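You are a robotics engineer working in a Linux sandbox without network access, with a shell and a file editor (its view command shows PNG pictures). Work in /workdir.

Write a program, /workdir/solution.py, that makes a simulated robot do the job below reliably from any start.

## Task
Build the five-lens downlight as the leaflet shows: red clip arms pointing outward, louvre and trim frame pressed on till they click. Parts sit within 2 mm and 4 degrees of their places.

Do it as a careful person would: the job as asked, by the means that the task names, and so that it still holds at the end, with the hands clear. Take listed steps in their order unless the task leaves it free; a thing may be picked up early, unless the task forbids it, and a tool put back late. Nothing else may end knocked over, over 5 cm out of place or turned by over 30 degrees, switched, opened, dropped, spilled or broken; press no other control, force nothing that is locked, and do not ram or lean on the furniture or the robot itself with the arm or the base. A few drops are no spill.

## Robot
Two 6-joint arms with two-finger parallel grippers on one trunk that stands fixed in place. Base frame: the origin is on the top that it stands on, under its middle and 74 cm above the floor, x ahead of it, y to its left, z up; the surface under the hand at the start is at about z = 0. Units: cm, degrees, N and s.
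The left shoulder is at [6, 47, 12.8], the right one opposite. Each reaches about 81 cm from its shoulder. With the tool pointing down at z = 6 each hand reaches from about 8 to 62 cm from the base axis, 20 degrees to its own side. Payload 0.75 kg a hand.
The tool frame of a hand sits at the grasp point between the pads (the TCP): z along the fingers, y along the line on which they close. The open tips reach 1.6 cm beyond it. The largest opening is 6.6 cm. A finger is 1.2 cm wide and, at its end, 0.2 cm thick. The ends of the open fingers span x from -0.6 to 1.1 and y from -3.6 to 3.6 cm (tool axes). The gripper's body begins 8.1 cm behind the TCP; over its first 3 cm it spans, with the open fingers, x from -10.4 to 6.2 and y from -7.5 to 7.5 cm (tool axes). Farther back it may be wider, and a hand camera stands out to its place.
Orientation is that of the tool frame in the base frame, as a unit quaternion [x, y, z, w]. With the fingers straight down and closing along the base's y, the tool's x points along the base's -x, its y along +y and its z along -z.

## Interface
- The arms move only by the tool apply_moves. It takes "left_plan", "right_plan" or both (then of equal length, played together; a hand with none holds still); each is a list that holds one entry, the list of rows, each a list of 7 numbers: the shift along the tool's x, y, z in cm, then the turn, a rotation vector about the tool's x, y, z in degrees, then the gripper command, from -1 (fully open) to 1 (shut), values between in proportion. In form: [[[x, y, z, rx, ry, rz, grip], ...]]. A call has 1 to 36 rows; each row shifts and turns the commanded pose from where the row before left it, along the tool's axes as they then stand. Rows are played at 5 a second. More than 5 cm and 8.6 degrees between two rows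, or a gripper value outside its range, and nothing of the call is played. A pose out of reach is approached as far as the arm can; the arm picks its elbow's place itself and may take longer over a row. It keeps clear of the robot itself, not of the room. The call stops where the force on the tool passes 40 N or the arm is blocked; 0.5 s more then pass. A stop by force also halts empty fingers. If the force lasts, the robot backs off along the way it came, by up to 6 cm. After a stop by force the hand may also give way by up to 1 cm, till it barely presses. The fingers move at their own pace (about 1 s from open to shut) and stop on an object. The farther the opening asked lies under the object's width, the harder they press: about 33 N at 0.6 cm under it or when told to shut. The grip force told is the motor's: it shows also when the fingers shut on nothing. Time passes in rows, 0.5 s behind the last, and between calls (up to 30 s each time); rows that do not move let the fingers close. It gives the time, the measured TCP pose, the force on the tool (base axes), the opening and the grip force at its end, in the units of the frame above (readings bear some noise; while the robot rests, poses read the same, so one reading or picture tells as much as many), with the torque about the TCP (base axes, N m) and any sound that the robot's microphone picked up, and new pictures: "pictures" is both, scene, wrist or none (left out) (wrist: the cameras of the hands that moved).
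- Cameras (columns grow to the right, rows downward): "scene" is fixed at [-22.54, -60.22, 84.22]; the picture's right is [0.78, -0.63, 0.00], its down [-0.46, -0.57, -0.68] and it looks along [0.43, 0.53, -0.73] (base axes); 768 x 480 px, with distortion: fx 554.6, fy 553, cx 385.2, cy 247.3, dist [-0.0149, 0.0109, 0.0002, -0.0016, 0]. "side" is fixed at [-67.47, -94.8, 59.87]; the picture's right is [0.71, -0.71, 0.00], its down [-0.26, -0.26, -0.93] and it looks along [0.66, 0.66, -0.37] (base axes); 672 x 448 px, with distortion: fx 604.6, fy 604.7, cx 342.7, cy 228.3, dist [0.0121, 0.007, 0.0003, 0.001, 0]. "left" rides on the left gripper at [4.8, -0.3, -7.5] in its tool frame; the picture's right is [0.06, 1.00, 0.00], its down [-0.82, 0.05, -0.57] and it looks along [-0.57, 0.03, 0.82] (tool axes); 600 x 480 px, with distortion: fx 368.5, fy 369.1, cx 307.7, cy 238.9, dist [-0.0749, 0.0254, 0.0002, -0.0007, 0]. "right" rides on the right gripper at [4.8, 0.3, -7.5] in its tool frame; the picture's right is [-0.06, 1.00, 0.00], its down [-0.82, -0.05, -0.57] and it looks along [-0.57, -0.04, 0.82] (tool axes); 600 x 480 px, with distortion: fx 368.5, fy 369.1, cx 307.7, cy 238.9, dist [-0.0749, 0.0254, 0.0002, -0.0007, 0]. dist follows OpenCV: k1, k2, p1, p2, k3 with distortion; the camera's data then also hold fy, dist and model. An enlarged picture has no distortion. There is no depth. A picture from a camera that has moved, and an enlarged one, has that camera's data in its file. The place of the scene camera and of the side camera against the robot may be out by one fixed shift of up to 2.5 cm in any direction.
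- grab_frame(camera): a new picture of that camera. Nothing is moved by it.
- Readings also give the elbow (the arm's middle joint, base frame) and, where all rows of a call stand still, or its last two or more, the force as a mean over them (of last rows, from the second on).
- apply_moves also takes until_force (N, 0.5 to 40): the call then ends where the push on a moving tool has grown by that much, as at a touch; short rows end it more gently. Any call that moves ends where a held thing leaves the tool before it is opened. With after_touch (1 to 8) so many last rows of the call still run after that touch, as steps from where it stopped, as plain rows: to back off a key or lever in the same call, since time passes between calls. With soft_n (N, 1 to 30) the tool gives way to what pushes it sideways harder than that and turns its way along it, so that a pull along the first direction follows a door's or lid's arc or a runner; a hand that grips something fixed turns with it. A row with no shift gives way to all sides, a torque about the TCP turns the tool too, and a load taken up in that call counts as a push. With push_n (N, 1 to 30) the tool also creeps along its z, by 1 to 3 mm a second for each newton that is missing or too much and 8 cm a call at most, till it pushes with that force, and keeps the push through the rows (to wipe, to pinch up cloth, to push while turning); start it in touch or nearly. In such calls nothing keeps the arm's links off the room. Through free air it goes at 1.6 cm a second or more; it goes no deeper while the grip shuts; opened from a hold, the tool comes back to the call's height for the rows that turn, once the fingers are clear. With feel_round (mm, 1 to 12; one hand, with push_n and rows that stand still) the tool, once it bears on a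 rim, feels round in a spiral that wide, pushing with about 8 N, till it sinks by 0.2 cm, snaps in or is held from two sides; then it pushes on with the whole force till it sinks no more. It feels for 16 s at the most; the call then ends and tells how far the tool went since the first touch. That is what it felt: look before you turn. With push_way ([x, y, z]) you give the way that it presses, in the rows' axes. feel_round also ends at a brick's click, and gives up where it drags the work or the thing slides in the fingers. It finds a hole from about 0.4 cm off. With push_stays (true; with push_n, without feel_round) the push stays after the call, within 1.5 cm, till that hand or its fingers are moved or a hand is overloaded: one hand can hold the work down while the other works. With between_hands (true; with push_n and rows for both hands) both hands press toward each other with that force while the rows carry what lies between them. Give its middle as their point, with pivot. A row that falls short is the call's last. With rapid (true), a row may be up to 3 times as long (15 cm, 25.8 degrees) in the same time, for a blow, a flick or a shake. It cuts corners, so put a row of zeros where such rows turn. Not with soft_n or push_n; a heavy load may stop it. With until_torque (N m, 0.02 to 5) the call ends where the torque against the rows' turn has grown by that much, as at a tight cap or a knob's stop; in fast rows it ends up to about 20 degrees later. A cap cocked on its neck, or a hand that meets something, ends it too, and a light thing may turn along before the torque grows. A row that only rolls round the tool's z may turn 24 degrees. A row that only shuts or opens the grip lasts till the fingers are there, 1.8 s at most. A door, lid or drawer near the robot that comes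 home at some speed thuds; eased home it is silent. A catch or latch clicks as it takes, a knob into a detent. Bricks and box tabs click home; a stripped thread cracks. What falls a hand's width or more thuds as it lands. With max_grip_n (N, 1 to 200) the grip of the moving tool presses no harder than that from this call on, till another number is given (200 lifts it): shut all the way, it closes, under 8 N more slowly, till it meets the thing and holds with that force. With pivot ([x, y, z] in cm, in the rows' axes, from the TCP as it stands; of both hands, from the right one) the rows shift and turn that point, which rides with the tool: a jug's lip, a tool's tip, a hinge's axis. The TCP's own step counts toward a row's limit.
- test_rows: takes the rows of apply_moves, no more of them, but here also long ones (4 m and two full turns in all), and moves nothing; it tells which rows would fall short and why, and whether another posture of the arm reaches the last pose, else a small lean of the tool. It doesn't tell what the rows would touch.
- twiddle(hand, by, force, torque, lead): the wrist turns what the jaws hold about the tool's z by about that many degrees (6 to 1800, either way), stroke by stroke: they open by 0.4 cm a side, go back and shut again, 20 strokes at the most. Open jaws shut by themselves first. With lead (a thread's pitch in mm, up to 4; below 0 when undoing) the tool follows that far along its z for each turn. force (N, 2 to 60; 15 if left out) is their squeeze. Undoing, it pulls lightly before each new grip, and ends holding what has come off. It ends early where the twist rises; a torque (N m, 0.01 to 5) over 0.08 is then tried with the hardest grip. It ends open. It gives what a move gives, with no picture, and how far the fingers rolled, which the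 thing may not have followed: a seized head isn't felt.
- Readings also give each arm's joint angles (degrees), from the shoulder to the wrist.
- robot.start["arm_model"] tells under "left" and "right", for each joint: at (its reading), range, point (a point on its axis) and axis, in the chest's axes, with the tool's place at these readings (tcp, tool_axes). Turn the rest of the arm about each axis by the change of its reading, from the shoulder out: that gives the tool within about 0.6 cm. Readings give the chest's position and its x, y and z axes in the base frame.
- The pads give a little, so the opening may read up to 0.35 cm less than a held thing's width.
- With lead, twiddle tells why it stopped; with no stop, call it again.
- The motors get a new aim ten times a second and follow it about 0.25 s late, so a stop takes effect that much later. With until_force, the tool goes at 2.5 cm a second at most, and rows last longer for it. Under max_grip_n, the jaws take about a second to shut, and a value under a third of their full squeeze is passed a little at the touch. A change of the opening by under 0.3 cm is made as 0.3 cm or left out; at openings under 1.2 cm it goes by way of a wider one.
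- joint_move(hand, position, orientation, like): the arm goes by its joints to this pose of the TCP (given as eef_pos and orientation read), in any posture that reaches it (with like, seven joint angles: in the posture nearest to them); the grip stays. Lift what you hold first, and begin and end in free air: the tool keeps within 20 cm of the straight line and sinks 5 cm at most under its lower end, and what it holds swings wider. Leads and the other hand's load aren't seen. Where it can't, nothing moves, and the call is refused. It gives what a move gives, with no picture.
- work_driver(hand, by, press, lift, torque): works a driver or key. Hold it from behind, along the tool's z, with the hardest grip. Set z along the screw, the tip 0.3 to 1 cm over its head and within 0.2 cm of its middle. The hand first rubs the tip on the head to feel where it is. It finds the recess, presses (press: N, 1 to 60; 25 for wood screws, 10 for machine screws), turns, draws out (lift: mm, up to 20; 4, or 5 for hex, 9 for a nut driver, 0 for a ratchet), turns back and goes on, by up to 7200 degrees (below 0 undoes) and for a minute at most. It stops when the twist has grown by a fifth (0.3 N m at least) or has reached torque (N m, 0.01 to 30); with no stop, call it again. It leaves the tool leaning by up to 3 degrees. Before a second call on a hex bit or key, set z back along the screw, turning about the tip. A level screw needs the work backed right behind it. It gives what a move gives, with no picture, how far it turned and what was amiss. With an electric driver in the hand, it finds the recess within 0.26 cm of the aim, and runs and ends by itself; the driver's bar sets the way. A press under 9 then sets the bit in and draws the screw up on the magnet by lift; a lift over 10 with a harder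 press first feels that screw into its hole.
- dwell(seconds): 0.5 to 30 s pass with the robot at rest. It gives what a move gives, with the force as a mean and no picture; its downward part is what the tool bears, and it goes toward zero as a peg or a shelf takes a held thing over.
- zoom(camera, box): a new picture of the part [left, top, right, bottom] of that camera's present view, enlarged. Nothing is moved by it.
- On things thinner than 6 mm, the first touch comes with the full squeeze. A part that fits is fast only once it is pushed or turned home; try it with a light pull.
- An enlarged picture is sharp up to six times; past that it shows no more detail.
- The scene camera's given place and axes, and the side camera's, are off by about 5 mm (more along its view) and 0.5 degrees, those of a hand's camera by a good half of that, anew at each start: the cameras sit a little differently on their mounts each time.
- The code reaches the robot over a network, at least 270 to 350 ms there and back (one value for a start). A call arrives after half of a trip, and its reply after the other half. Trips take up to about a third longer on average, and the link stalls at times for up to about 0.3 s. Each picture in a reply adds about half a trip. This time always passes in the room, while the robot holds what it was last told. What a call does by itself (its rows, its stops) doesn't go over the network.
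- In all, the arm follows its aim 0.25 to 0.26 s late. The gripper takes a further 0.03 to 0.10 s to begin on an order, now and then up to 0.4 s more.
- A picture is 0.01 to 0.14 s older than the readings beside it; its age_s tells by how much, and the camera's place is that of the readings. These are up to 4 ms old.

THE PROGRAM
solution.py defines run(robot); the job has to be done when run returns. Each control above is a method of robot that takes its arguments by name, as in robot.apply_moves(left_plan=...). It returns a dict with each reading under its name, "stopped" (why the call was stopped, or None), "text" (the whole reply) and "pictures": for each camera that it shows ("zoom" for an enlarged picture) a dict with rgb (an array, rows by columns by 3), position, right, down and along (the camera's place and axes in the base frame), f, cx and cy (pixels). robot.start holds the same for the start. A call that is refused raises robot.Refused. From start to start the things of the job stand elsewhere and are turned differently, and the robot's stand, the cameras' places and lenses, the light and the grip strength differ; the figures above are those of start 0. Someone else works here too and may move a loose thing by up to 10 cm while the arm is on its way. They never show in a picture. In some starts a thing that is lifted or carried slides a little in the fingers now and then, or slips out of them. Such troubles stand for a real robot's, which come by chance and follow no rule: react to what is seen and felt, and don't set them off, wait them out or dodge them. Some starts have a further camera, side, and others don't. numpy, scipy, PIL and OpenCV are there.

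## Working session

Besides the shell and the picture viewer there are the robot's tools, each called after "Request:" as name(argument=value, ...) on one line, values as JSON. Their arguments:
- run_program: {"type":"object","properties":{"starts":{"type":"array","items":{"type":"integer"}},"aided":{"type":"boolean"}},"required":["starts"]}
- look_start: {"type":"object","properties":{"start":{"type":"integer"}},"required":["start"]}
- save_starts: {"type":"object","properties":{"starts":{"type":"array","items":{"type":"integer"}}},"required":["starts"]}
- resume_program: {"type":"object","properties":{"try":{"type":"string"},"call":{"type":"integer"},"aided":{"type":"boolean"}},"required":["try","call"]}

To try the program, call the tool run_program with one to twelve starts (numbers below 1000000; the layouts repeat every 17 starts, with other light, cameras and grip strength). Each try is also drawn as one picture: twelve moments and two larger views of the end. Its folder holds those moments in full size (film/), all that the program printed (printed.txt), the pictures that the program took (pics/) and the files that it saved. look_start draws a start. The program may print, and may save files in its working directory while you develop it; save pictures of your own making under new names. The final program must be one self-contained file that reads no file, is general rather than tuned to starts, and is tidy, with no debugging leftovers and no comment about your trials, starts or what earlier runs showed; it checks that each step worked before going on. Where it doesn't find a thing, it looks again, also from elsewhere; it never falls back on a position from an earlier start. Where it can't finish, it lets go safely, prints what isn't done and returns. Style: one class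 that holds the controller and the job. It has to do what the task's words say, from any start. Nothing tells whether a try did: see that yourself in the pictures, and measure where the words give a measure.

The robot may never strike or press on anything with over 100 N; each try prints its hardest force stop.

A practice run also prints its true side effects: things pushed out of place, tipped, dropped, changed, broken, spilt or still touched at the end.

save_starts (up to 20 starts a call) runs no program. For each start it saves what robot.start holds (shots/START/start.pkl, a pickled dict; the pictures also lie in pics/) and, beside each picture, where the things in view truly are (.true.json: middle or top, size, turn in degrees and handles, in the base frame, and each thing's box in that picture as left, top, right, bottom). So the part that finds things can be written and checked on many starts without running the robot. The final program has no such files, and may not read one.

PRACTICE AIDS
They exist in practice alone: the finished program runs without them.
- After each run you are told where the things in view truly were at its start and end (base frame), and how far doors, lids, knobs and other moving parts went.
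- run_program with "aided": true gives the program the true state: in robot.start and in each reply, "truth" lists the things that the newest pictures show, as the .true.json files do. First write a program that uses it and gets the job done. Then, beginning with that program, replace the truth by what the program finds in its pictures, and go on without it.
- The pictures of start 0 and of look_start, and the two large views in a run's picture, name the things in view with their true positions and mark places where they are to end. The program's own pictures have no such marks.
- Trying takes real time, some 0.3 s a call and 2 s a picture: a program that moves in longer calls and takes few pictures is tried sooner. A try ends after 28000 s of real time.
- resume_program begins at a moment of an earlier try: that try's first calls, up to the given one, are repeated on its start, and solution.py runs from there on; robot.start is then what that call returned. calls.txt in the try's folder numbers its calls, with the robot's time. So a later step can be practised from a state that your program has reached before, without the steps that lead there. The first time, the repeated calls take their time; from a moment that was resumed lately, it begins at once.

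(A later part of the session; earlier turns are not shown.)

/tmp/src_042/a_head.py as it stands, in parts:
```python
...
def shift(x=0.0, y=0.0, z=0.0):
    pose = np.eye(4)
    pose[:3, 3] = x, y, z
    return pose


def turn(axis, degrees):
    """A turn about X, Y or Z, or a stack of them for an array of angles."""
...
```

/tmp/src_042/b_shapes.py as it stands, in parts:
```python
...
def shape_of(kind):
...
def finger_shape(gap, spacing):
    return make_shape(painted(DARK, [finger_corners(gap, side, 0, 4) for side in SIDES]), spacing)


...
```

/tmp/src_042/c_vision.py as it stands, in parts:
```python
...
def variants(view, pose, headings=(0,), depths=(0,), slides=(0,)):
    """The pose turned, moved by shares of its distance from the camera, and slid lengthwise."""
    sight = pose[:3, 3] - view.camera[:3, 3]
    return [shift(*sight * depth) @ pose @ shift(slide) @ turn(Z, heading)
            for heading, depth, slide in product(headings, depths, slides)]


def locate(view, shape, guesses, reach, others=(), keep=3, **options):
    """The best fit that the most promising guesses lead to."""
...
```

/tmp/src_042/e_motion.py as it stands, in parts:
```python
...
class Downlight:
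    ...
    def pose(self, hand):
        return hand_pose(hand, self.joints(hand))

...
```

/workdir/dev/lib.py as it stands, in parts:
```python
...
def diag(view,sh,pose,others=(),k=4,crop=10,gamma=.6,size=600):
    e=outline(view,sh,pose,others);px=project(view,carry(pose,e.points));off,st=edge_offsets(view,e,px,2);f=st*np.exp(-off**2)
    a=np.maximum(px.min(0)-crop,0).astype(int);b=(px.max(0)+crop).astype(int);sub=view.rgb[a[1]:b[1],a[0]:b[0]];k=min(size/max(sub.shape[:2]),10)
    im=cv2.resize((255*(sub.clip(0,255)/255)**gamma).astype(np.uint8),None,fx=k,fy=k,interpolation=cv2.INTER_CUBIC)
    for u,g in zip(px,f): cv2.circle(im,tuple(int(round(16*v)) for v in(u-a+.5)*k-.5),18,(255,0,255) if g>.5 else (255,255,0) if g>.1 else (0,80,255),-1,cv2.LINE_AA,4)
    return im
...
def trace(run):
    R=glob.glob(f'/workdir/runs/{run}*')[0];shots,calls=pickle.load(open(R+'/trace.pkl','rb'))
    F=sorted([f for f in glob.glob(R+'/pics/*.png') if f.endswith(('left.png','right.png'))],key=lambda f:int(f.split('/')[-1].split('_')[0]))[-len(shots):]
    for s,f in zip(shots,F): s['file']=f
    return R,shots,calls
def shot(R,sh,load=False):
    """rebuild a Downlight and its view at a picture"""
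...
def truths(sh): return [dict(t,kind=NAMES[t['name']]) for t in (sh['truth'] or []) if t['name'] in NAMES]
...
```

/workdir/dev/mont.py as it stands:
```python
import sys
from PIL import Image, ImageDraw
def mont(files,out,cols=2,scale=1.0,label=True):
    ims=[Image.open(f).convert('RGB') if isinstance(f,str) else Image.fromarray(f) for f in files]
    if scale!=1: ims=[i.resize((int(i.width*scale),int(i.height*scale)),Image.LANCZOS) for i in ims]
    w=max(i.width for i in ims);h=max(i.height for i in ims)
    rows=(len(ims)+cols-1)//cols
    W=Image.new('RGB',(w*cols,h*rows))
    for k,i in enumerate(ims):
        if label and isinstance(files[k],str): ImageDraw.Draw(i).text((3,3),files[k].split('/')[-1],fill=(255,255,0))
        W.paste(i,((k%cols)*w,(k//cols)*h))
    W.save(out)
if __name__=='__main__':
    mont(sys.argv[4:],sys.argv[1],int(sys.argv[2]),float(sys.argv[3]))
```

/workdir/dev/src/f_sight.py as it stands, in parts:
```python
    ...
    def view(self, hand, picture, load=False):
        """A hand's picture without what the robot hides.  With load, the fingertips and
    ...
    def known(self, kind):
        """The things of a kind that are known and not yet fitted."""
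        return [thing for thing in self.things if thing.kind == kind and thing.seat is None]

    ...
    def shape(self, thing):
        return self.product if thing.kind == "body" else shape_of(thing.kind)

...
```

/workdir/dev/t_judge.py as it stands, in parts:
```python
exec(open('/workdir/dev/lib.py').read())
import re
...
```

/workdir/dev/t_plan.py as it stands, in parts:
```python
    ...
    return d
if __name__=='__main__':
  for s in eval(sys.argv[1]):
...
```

```bash
cd /workdir && python3 - <<'E'
exec(open('dev/lib.py').read())
ims=[]
for run,ns in (('042_start136',(495,499,507,510,526,531)),('042_start119',(592,596,603,621,656,680))):
    R,S,_=trace(run)
    for sh in S:
        if sh['n'] in ns:
            d,v,p=shot(R,sh,True);h=d.held[sh['hand']]
            t=h or min(d.known('clip'),key=lambda t:norm(t.pose[:3,3]-sh['pose'][:3,3]))
            P=sh['pose']@t.in_hand if h else t.pose
            im=diag(v,shape_of('clip'),P,crop=35,size=450);cv2.putText(im,str(sh['n']),(5,20),0,.7,(255,255,0),2);ims.append(im)
            print(sh['n'],[(x['centre'],{k:x[k] for k in x if k not in('name','centre','box','kind')}) for x in truths(sh) if x['kind']=='clip'])
mont(ims,'v/a.png',4,1)
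E
```

```text
495 [([31.1, 44.5, 0.3], {'size': [4.0, 1.7, 2.7], 'yaw': 49.0, 'tilt': 31, 'foot_top_z': [-1.9, 2.5]}), ([30.6, 14.2, 1.1], {'size': [4.0, 1.7, 2.7], 'yaw': 173.0, 'tilt': 8, 'foot_top_z': [-0.5, 2.7]})]
499 [([31.1, 44.5, 0.3], {'size': [4.0, 1.7, 2.7], 'yaw': 49.0, 'tilt': 31, 'foot_top_z': [-1.9, 2.5]}), ([30.6, 14.2, 1.1], {'size': [4.0, 1.7, 2.7], 'yaw': 173.0, 'tilt': 8, 'foot_top_z': [-0.5, 2.7]})]
507 [([31.1, 44.5, 0.3], {'size': [4.0, 1.7, 2.7], 'yaw': 49.0, 'tilt': 31, 'foot_top_z': [-1.9, 2.5]}), ([30.5, 14.5, 6.3], {'size': [4.0, 1.7, 2.7], 'yaw': 175.0, 'tilt': 8, 'foot_top_z': [4.7, 7.9]})]
510 [([31.1, 44.5, 0.3], {'size': [4.0, 1.7, 2.7], 'yaw': 49.0, 'tilt': 31, 'foot_top_z': [-1.9, 2.5]}), ([30.3, 9.5, 7.4], {'size': [4.0, 1.7, 2.7], 'yaw': 45.0, 'tilt': 1, 'foot_top_z': [6.0, 8.8]})]
526 [([31.1, 44.5, 0.3], {'size': [4.0, 1.7, 2.7], 'yaw': 49.0, 'tilt': 31, 'foot_top_z': [-1.9, 2.5]}), ([37.8, 9.1, 3.8], {'size': [4.0, 1.7, 2.7], 'yaw': 46.0, 'tilt': 10, 'foot_top_z': [2.1, 5.5]})]
531 [([31.1, 44.5, 0.3], {'size': [4.0, 1.7, 2.7], 'yaw': 49.0, 'tilt': 31, 'foot_top_z': [-1.9, 2.5]}), ([37.6, 9.2, 3.7], {'size': [4.0, 1.7, 2.7], 'yaw': 45.0, 'tilt': 9, 'foot_top_z': [2.0, 5.3]})]
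592 [([31.1, 44.5, 0.3], {'size': [4.0, 1.7, 2.7], 'yaw': 49.0, 'tilt': 31, 'foot_top_z': [-1.9, 2.5]}), ([30.6, 14.2, 1.1], {'size': [4.0, 1.7, 2.7], 'yaw': 173.0, 'tilt': 8, 'foot_top_z': [-0.5, 2.7]})]
596 [([31.1, 44.5, 0.3], {'size': [4.0, 1.7, 2.7], 'yaw': 49.0, 'tilt': 31, 'foot_top_z': [-1.9, 2.5]}), ([30.6, 14.2, 1.1], {'size': [4.0, 1.7, 2.7], 'yaw': 173.0, 'tilt': 8, 'foot_top_z': [-0.5, 2.7]})]
603 [([31.1, 44.5, 0.3], {'size': [4.0, 1.7, 2.7], 'yaw': 49.0, 'tilt': 31, 'foot_top_z': [-1.9, 2.5]}), ([30.8, 14.1, 6.2], {'size': [4.0, 1.7, 2.7], 'yaw': 173.0, 'tilt': 8, 'foot_top_z': [4.6, 7.8]})]
621 [([31.1, 44.5, 0.3], {'size': [4.0, 1.7, 2.7], 'yaw': 49.0, 'tilt': 31, 'foot_top_z': [-1.9, 2.5]}), ([36.8, 7.5, 4.0], {'size': [4.0, 1.7, 2.7], 'yaw': 31.0, 'tilt': 18, 'foot_top_z': [2.1, 5.9]})]
656 [([31.1, 44.5, 0.3], {'size': [4.0, 1.7, 2.7], 'yaw': 49.0, 'tilt': 31, 'foot_top_z': [-1.9, 2.5]}), ([36.7, 7.4, 2.0], {'size': [4.0, 1.7, 2.7], 'yaw': 32.0, 'tilt': 12, 'foot_top_z': [0.3, 3.8]})]
680 [([31.1, 44.5, 0.3], {'size': [4.0, 1.7, 2.7], 'yaw': 49.0, 'tilt': 31, 'foot_top_z': [-1.9, 2.5]}), ([36.0, 7.2, 2.0], {'size': [4.0, 1.7, 2.7], 'yaw': 32.0, 'tilt': 12, 'foot_top_z': [0.3, 3.7]})]
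```

View /workdir/v/a.png

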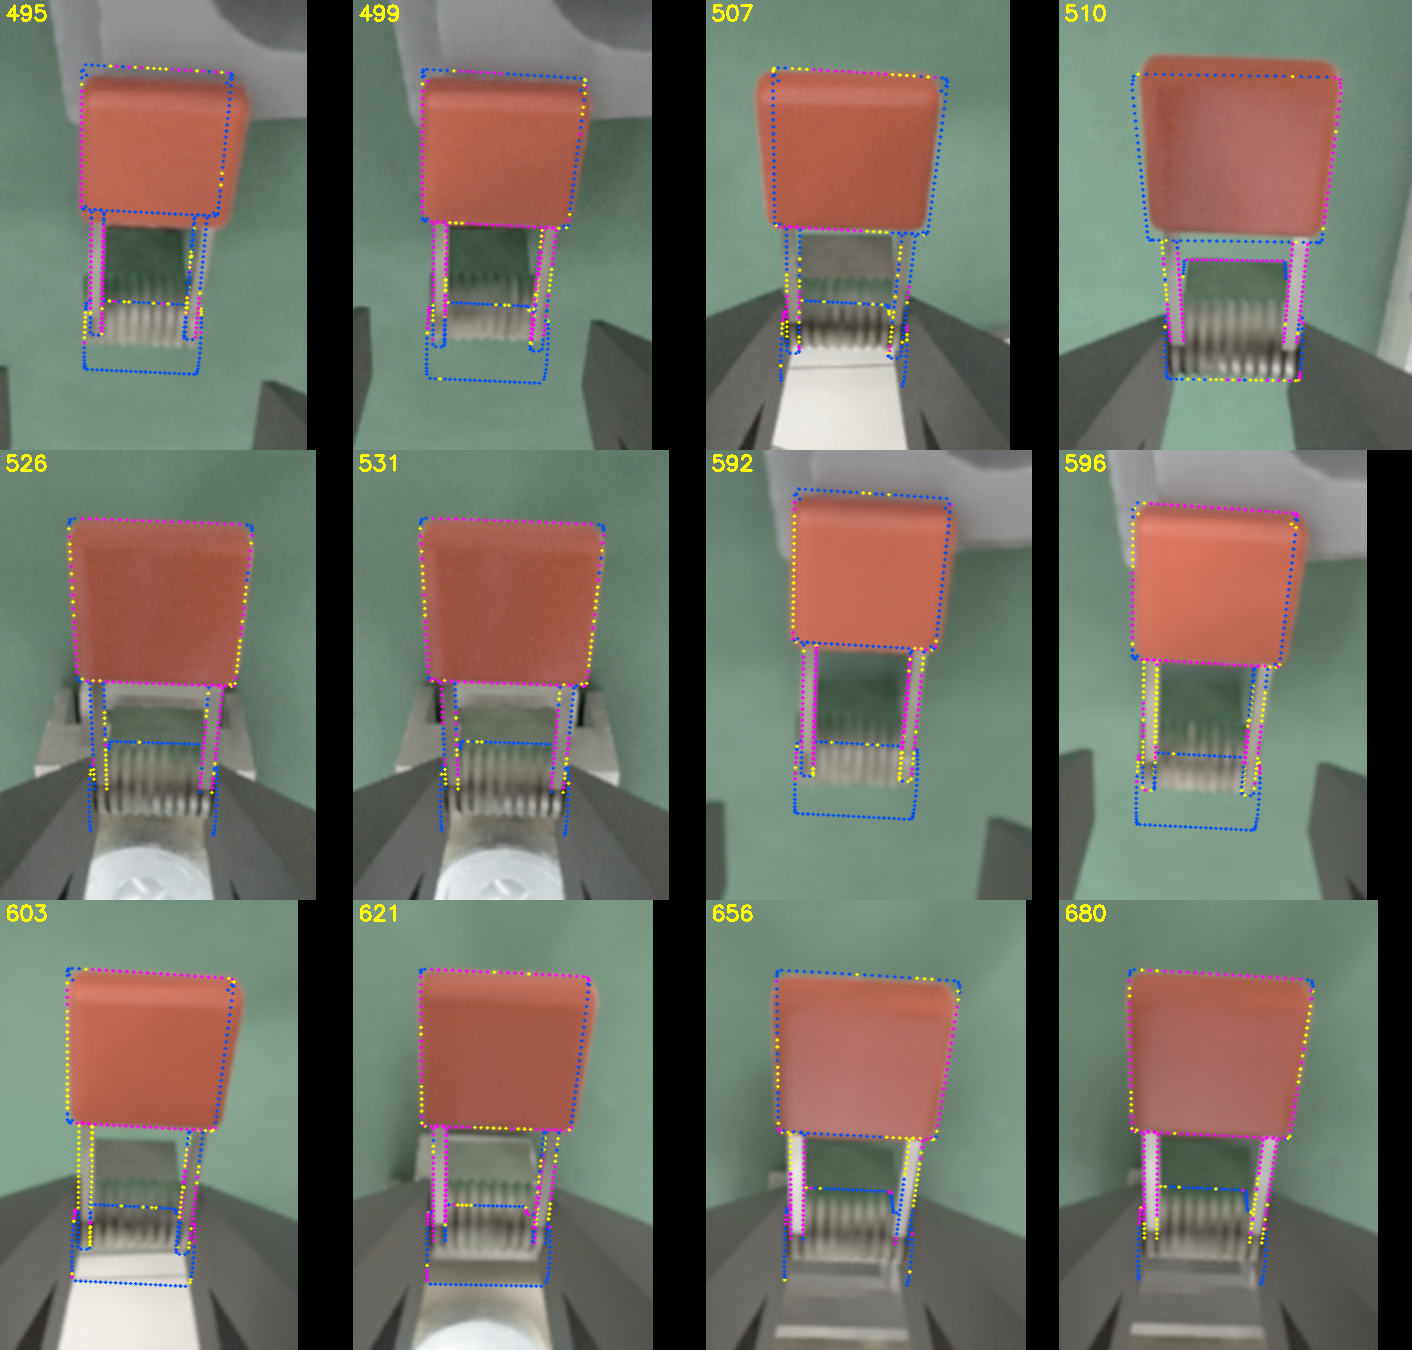

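```bash
cd /workdir && cat dev/src/c_vision.py
```

```text
# ----------------------------------------------------------------------- vision

OPPONENTS = np.array([[1, 1, 1], [-3, 6, -3], [3, 0, -3]], np.float32) / 3


def camera_pose(picture):
    axes = np.array([picture["right"], picture["down"], picture["along"]]).T
    camera = shift(*picture["position"])
    camera[:3, :3] = Rotation.from_matrix(axes).as_matrix()
    return camera


def make_view(picture, camera):
    """A picture with its camera's pose and a mask of the pixels that may be used."""
    rgb = np.asarray(picture["rgb"], np.float32)
    free = np.zeros(rgb.shape[:2], np.uint8)
    free[3:-3, 3:-3] = 1
    soft = cv2.GaussianBlur(rgb, (0, 0), 2.2) @ OPPONENTS.T
    slopes = np.stack([cv2.Sobel(soft, -1, 1, 0), cv2.Sobel(soft, -1, 0, 1)], 2) / 8
    return SimpleNamespace(
        camera=camera, rgb=cv2.GaussianBlur(rgb, (0, 0), 0.7), free=free, classes=None,
        slopes=slopes / (norm(slopes, axis=(2, 3), keepdims=True) + 4),
        focal=np.array([picture["f"], picture.get("fy", picture["f"])]),
        centre=np.array([picture["cx"], picture["cy"]]), lens=picture.get("dist", np.zeros(5)))


def project(view, points):
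    """Pixels of points in the base frame; those behind the camera fall far outside."""
    x, y, z = np.moveaxis((points - view.camera[:3, 3]) @ view.camera[:3, :3], -1, 0)
    z = np.maximum(z, 1e-3)
    x, y = x / z, y / z
    k1, k2, p1, p2 = view.lens[:4]
    r2 = np.minimum(x * x + y * y, 2.0)
    gain = 1 + k1 * r2 + k2 * r2 * r2
    flat = np.stack([x * gain + 2 * p1 * x * y + p2 * (r2 + 2 * x * x),
                     y * gain + 2 * p2 * x * y + p1 * (r2 + 2 * y * y)], -1)
    return np.clip(flat, -20, 20) * view.focal + view.centre


def pixel_index(view, pixels):
    """Row and column of each pixel, held within the picture."""
    rows, columns = view.free.shape
    return (np.clip(pixels[..., 1] + 0.5, 0, rows - 1).astype(int),
            np.clip(pixels[..., 0] + 0.5, 0, columns - 1).astype(int))


def shows(view, points):
    return view.free[pixel_index(view, project(view, points))] > 0


def masked(view, solids, margin=4):
    """The view without the pixels that convex solids (corners in the base frame) cover."""
    free = view.free.copy()
    for corners in solids:
        points = np.linspace(corners[:, None], corners, 5).reshape(-1, 3)
        points = points[(points - view.camera[:3, 3]) @ view.camera[:3, 2] > 1]
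        if len(points):
            hull = cv2.convexHull(project(view, points).round().astype(np.int32))
            cv2.fillConvexPoly(free, hull, 0)
            cv2.polylines(free, [hull], True, 0, 2 * margin)
    return SimpleNamespace(**{**vars(view), "free": free, "classes": None})


def outline(view, shape, pose, others=()):
    """The edge points of a shape that the view should show, with their steps in colour."""
    eye = view.camera[:3, 3]
    sight = shape.points - carry(inv(pose), eye[None])
    first, second = ((normal * sight).sum(1) < 0 for normal in shape.normals)
    sharp = (shape.normals[0] * shape.normals[1]).sum(1) < 0.6
    index = np.flatnonzero((first != second) | (first & sharp))
    in_picture = shows(view, carry(pose, shape.points[index]))
    index = index[in_picture]
    rays = carry(pose, shape.points[index]) - eye
    across = np.cross(rays, shape.tangents[index] @ pose[:3, :3].T)
    broadside = norm(across, axis=1) > 0.2 * norm(rays, axis=1)
    across *= (norm(rays, axis=1) / (norm(across, axis=1) + 1e-9) / view.focal[0])[:, None]
    pairs = np.vstack([rays + across, rays - across])
    depth = np.full(len(pairs), np.inf)
    paint, shadow = np.full(len(pairs), GREEN), np.full(len(pairs), 18.0)
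    for thing, where in [(shape, pose), *others]:
        reach, face = cast(thing, where, eye, pairs)
        nearer = reach < depth
        depth[nearer], face = reach[nearer], face[nearer]
        paint[nearer] = thing.colours[face]
        shadow[nearer] = 32 * (1 - np.maximum(thing.planes[face, :3] @ where[2, :3], 0))
    if norm(pose[:3, 3] - eye) > 27:  # from afar a lens is plain white
        paint[paint == GLASS] = WHITE
    step = np.subtract(*np.split(PALETTE[paint] - shadow[:, None], 2))
    shown = np.abs(np.minimum(*np.split(depth, 2)) - 1) < 0.02
    keep = shown & broadside & (norm(step, axis=1) > 8)
    index, spots = index[keep], rays[keep] + eye
    pixels = project(view, spots)
    along = project(view, spots + 1e-3 * shape.tangents[index] @ pose[:3, :3].T) - pixels
    normal = along[:, ::-1] * [1, -1] / norm(along, axis=1)[:, None]
    normal *= np.sign(((project(view, spots + across[keep]) - pixels) * normal).sum(1))[:, None]
    # Close by, glass may look lighter or darker than its surroundings: a step of unknown sign.
    contrast = np.c_[step[keep] @ OPPONENTS.T, np.zeros(len(index))]
    unsure = (np.maximum(*np.split(paint, 2))[keep] == GLASS) & (np.abs(contrast[:, 0]) < 110)
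    contrast[unsure, 3], contrast[unsure, 0] = 20 + 0.6 * np.abs(contrast[unsure, 0]), 0
    contrast[unsure & (norm(contrast[:, 1:3], axis=1) < 25), 1:3] = 0
    weight = np.clip(norm(contrast, axis=1) / 120, 0.2, 1)
    hue = contrast / norm(contrast, axis=1)[:, None]
    crosswise = np.abs(shape.tangents[index, X]) < 0.7  # these few alone fix a long part lengthwise
    weight[crosswise] *= np.clip(0.5 * weight[~crosswise].sum() / (weight[crosswise].sum() + 1), 1, 4)
    return SimpleNamespace(points=shape.points[index], normal=normal, share=in_picture.mean(),
                           hue=hue[:, :3], unsigned=hue[:, 3], weight=weight)


def edge_offsets(view, edges, pixels, reach):
    """How far along its normal each expected edge is found, and how strong it is there."""
    span = np.arange(-reach - 1, reach + 1.01, 0.5)
    lines = (pixels[:, None] + edges.normal[:, None] * span[:, None]).astype(np.float32)
    profile = cv2.remap(view.rgb, lines, None, cv2.INTER_LINEAR, borderMode=cv2.BORDER_REPLICATE)
    slope = profile[:, 2:] - profile[:, :-2]
    size, hue = norm(slope, axis=2), slope @ OPPONENTS.T
    alike = (hue * edges.hue[:, None]).sum(2) >= 0.1 * norm(hue, axis=2) * (edges.unsigned == 0)[:, None]
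    before, here, after = size[:, :-2], size[:, 1:-1], size[:, 2:]
    peak = (here >= after) & (here > before) & alike[:, 1:-1]
    peak &= view.free[pixel_index(view, lines[:, 2:-2])] > 0
    score = peak * np.sqrt(here) * np.exp(-(span[2:-2] / reach) ** 2)
    best = np.arange(len(score)), score.argmax(1)
    bend = before[best] - 2 * here[best] + after[best] - 1e-6
    offset = span[2:-2][best[1]] + 0.25 * np.clip((before[best] - after[best]) / bend, -1, 1)
    return offset, np.clip((here[best] - 2) / (1 + 0.08 * profile.mean((1, 2))), 0, 1) * peak[best]


def fit(view, shape, pose, others=(), reaches=(7, 5, 4, 3, 2, 2), spread=(2.0, 4.0), firm=None):
    """Fit a pose to the picture's edges.  It strays from the given one by about spread
    (cm, degrees) where they say little, and along the vector firm by about that vector's
    length.  Support is the share of edges that were found."""
    start, prior = pose, np.diag(np.repeat(spread, 3) ** -2.0)
    if firm is not None:
        prior[:3, :3] += np.outer(firm, firm) / norm(firm) ** 4
    for reach in reaches:
        edges = outline(view, shape, pose, others)
        if len(edges.points) < 12:
            return SimpleNamespace(pose=start, support=0.0, share=0.0)
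        spots = carry(pose, edges.points)
        pixels = project(view, spots)
        offset, strength = edge_offsets(view, edges, pixels, reach)
        slide = ((project(view, spots + 1e-4 * np.eye(3)[:, None]) - pixels) * edges.normal).sum(2).T
        rates = np.c_[slide, np.radians(np.cross(spots - pose[:3, 3], slide))] * 1e4
        step, home = np.zeros(6), between(pose, start)
        for tolerance in (1.0, 0.6, 0.4, 0.3, 0.3):
            miss = (offset - rates @ step) / (reach * tolerance)
            weight = edges.weight * strength / (1 + miss ** 2) ** 2 / reach
            information = rates.T @ (rates * weight[:, None])
            step = np.linalg.solve(information + prior, rates.T @ (weight * offset) + prior @ home)
        pose = moved(pose, step)
    found = strength * np.exp(-(offset - rates @ step) ** 2)
    return SimpleNamespace(pose=pose, support=found @ edges.weight / edges.weight.sum(),
                           share=edges.share, covariance=inv(information + prior / 100))


def align(view, shape, pose, reach, others=(), firm=None):
    """Slide a pose across the picture, or square to the vector firm, by up to reach pixels, to
    where its edges match best.  Returns the score and the pose."""
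    edges = outline(view, shape, pose, others)
    if len(edges.points) < 12:
        return -1.0, pose
    steps = np.array(list(product(range(-(reach // 3) * 3, reach + 1, 3), repeat=2)))
    some = np.linspace(0, len(edges.points) - 1, 120).astype(int)
    spots, weight = carry(pose, edges.points[some]), edges.weight[some]
    index = pixel_index(view, project(view, spots) + steps[:, None])
    slopes = np.einsum("snij,ni->snj", view.slopes[index], edges.normal[some])
    match = (slopes * edges.hue[some]).sum(2) + np.abs(slopes[..., 0]) * edges.unsigned[some]
    match[view.free[index] == 0] = 0.1
    score = match @ weight / weight.sum() - 0.03 * (steps ** 2).sum(1) / reach ** 2
    middle, ways = spots.mean(0), null_space([view.camera[:3, Z] if firm is None else firm])
    rates = project(view, middle + 1e-3 * ways.T) - project(view, middle)
    slide = ways @ np.linalg.lstsq(rates.T * 1e3, steps[score.argmax()])[0]
    return score.max(), shift(*slide) @ pose


def variants(view, pose, headings=(0,), depths=(0,), slides=(0,)):
    """The pose turned, moved by shares of its distance from the camera, and slid lengthwise."""
    sight = pose[:3, 3] - view.camera[:3, 3]
    return [shift(*sight * depth) @ pose @ shift(slide) @ turn(Z, heading)
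            for heading, depth, slide in product(headings, depths, slides)]


def locate(view, shape, guesses, reach, others=(), keep=3, **options):
    """The best fit that the most promising guesses lead to."""
    def merit(found):
        return found.support + 0.1 * found.share

    aligned = [align(view, shape, guess, reach, others, options.get("firm")) for guess in guesses]
    aligned.sort(key=lambda candidate: -candidate[0])
    best = max((fit(view, shape, pose, others, **options) for _, pose in aligned[:keep]), key=merit)
    if shape.stations and 0.3 < best.support < 0.75:  # the fit may be out by one of five like stations
        rivals = [fit(view, shape, best.pose @ shift(side * PITCH), others, **options) for side in SIDES]
        best = max([best] + [found for found in rivals if found.support > best.support + 0.08], key=merit)
    return best
```

```bash
cd /workdir && cat > dev/pitch.py <<'E'
exec(open('dev/lib.py').read())
def pitch_of(P): return np.degrees(np.arcsin(-P[2,0]))
def ctx(R,sh):
    d,v,p=shot(R,sh,True);h=d.held[sh['hand']];pose=sh['pose']
    t=h or min(d.known('clip'),key=lambda t:norm(t.pose[:3,3]-pose[:3,3]))
    P=pose@t.in_hand if h else t.pose
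    others=[(finger_shape(max(sh['gap'],1.6)+.08,9),pose)]+[(d.shape(x),x.pose) for x in d.things if x is not t and x.seat is None and norm((x.pose-pose)[:2,3])<40]
    if not h: v=d.view(sh['hand'],p)
    tr=min([x for x in truths(sh) if x['kind']=='clip'],key=lambda x:norm(np.array(x['centre'])-P[:3,3]),default=None)
    return v,P,others,tr,h
def profile(v,P,others,shape,angles):
    out=[]
    for a in angles:
        G=P@shift(2.7,0,.6)@turn(Y,a-pitch_of(P))@shift(-2.7,0,-.6)
        f=locate(v,shape,variants(v,G,depths=(-.08,-.04,0,.04,.08)),9,others,keep=5,spread=(1.0,.25))
        out.append(f)
    return out
if __name__=='__main__':
  ims=[];A=range(-10,41,5);print(list(A))
  for run,ns in (('042_start136',(495,499,507,510,526,531,596,598,605,620,671)),('042_start119',(592,596,603,621,656,680))):
    R,S,_=trace(run)
    for sh in S:
        if sh['n'] in ns:
            v,P,others,tr,h=ctx(R,sh);F=profile(v,P,others,shape_of('clip'),A)
            print(sh['n'],bool(h),'believed %.0f true %d'%(pitch_of(P),tr['tilt']),' '.join('%.0f:%.2f'%(pitch_of(f.pose),f.support) for f in F))
            f=min(F,key=lambda f:abs(pitch_of(f.pose)-tr['tilt']))
            im=diag(v,shape_of('clip'),f.pose,others,crop=35,size=450);cv2.putText(im,str(sh['n']),(5,20),0,.7,(255,255,0),2);ims.append(im)
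  mont(ims,'v/a.png',6,1)
E
python3 dev/pitch.py
```

```text
[-10, -5, 0, 5, 10, 15, 20, 25, 30, 35, 40]
495 False believed 31 true 8 -10:0.47 -5:0.57 0:0.53 5:0.58 10:0.49 15:0.46 20:0.50 25:0.49 30:0.47 35:0.51 40:0.48
499 False believed 28 true 8 -10:0.46 -5:0.55 0:0.47 5:0.62 10:0.58 15:0.56 20:0.59 25:0.49 30:0.44 35:0.43 40:0.41
507 True believed 26 true 8 -10:0.38 -5:0.46 0:0.42 5:0.38 10:0.34 15:0.34 20:0.38 25:0.44 30:0.40 35:0.37 40:0.32
510 True believed -0 true 1 -10:0.45 -5:0.51 0:0.53 5:0.49 10:0.58 15:0.50 20:0.49 25:0.37 30:0.39 35:0.36 40:0.32
526 True believed 0 true 10 -10:0.53 -5:0.48 -0:0.49 5:0.39 10:0.42 15:0.36 20:0.35 25:0.35 30:0.35 35:0.39 40:0.32
531 True believed 0 true 9 -10:0.48 -5:0.46 0:0.48 5:0.39 10:0.39 15:0.36 20:0.33 25:0.32 30:0.35 35:0.36 40:0.31
596 False believed 30 true 31 -10:0.42 -5:0.45 0:0.49 5:0.44 10:0.55 15:0.63 20:0.62 25:0.68 30:0.81 35:0.79 40:0.71
598 False believed 30 true 31 -10:0.37 -5:0.38 0:0.38 5:0.38 10:0.41 15:0.52 20:0.55 25:0.67 30:0.75 35:0.76 40:0.68
605 True believed 30 true 31 -10:0.33 -5:0.34 0:0.32 5:0.34 10:0.34 15:0.37 20:0.42 25:0.47 30:0.56 35:0.63 40:0.59
620 True believed 0 true 0 -10:0.42 -5:0.53 -0:0.64 5:0.55 10:0.54 15:0.52 20:0.49 25:0.43 30:0.41 35:0.40 40:0.43
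671 True believed -0 true 2 -10:0.50 -5:0.60 -0:0.62 5:0.62 10:0.54 15:0.48 20:0.43 25:0.40 30:0.38 35:0.37 40:0.32
592 False believed 28 true 8 -10:0.48 -5:0.57 0:0.55 5:0.68 10:0.62 15:0.64 20:0.61 25:0.53 30:0.55 35:0.50 40:0.52
596 False believed 28 true 8 -10:0.43 -5:0.52 0:0.50 5:0.57 10:0.54 15:0.58 20:0.56 25:0.54 30:0.54 35:0.52 40:0.46
603 True believed 27 true 8 -10:0.38 -5:0.40 0:0.48 5:0.51 10:0.54 15:0.52 20:0.53 25:0.55 30:0.49 35:0.40 40:0.42
621 True believed 1 true 18 -10:0.41 -5:0.41 0:0.34 5:0.40 10:0.42 15:0.34 20:0.37 25:0.39 30:0.43 35:0.34 40:0.36
656 True believed 0 true 12 -10:0.48 -5:0.48 -0:0.46 5:0.40 10:0.35 15:0.39 20:0.34 25:0.33 30:0.40 35:0.37 40:0.30
680 True believed 0 true 12 -10:0.47 -5:0.49 -0:0.46 5:0.40 10:0.31 15:0.39 20:0.35 25:0.34 30:0.38 35:0.36 40:0.30
```

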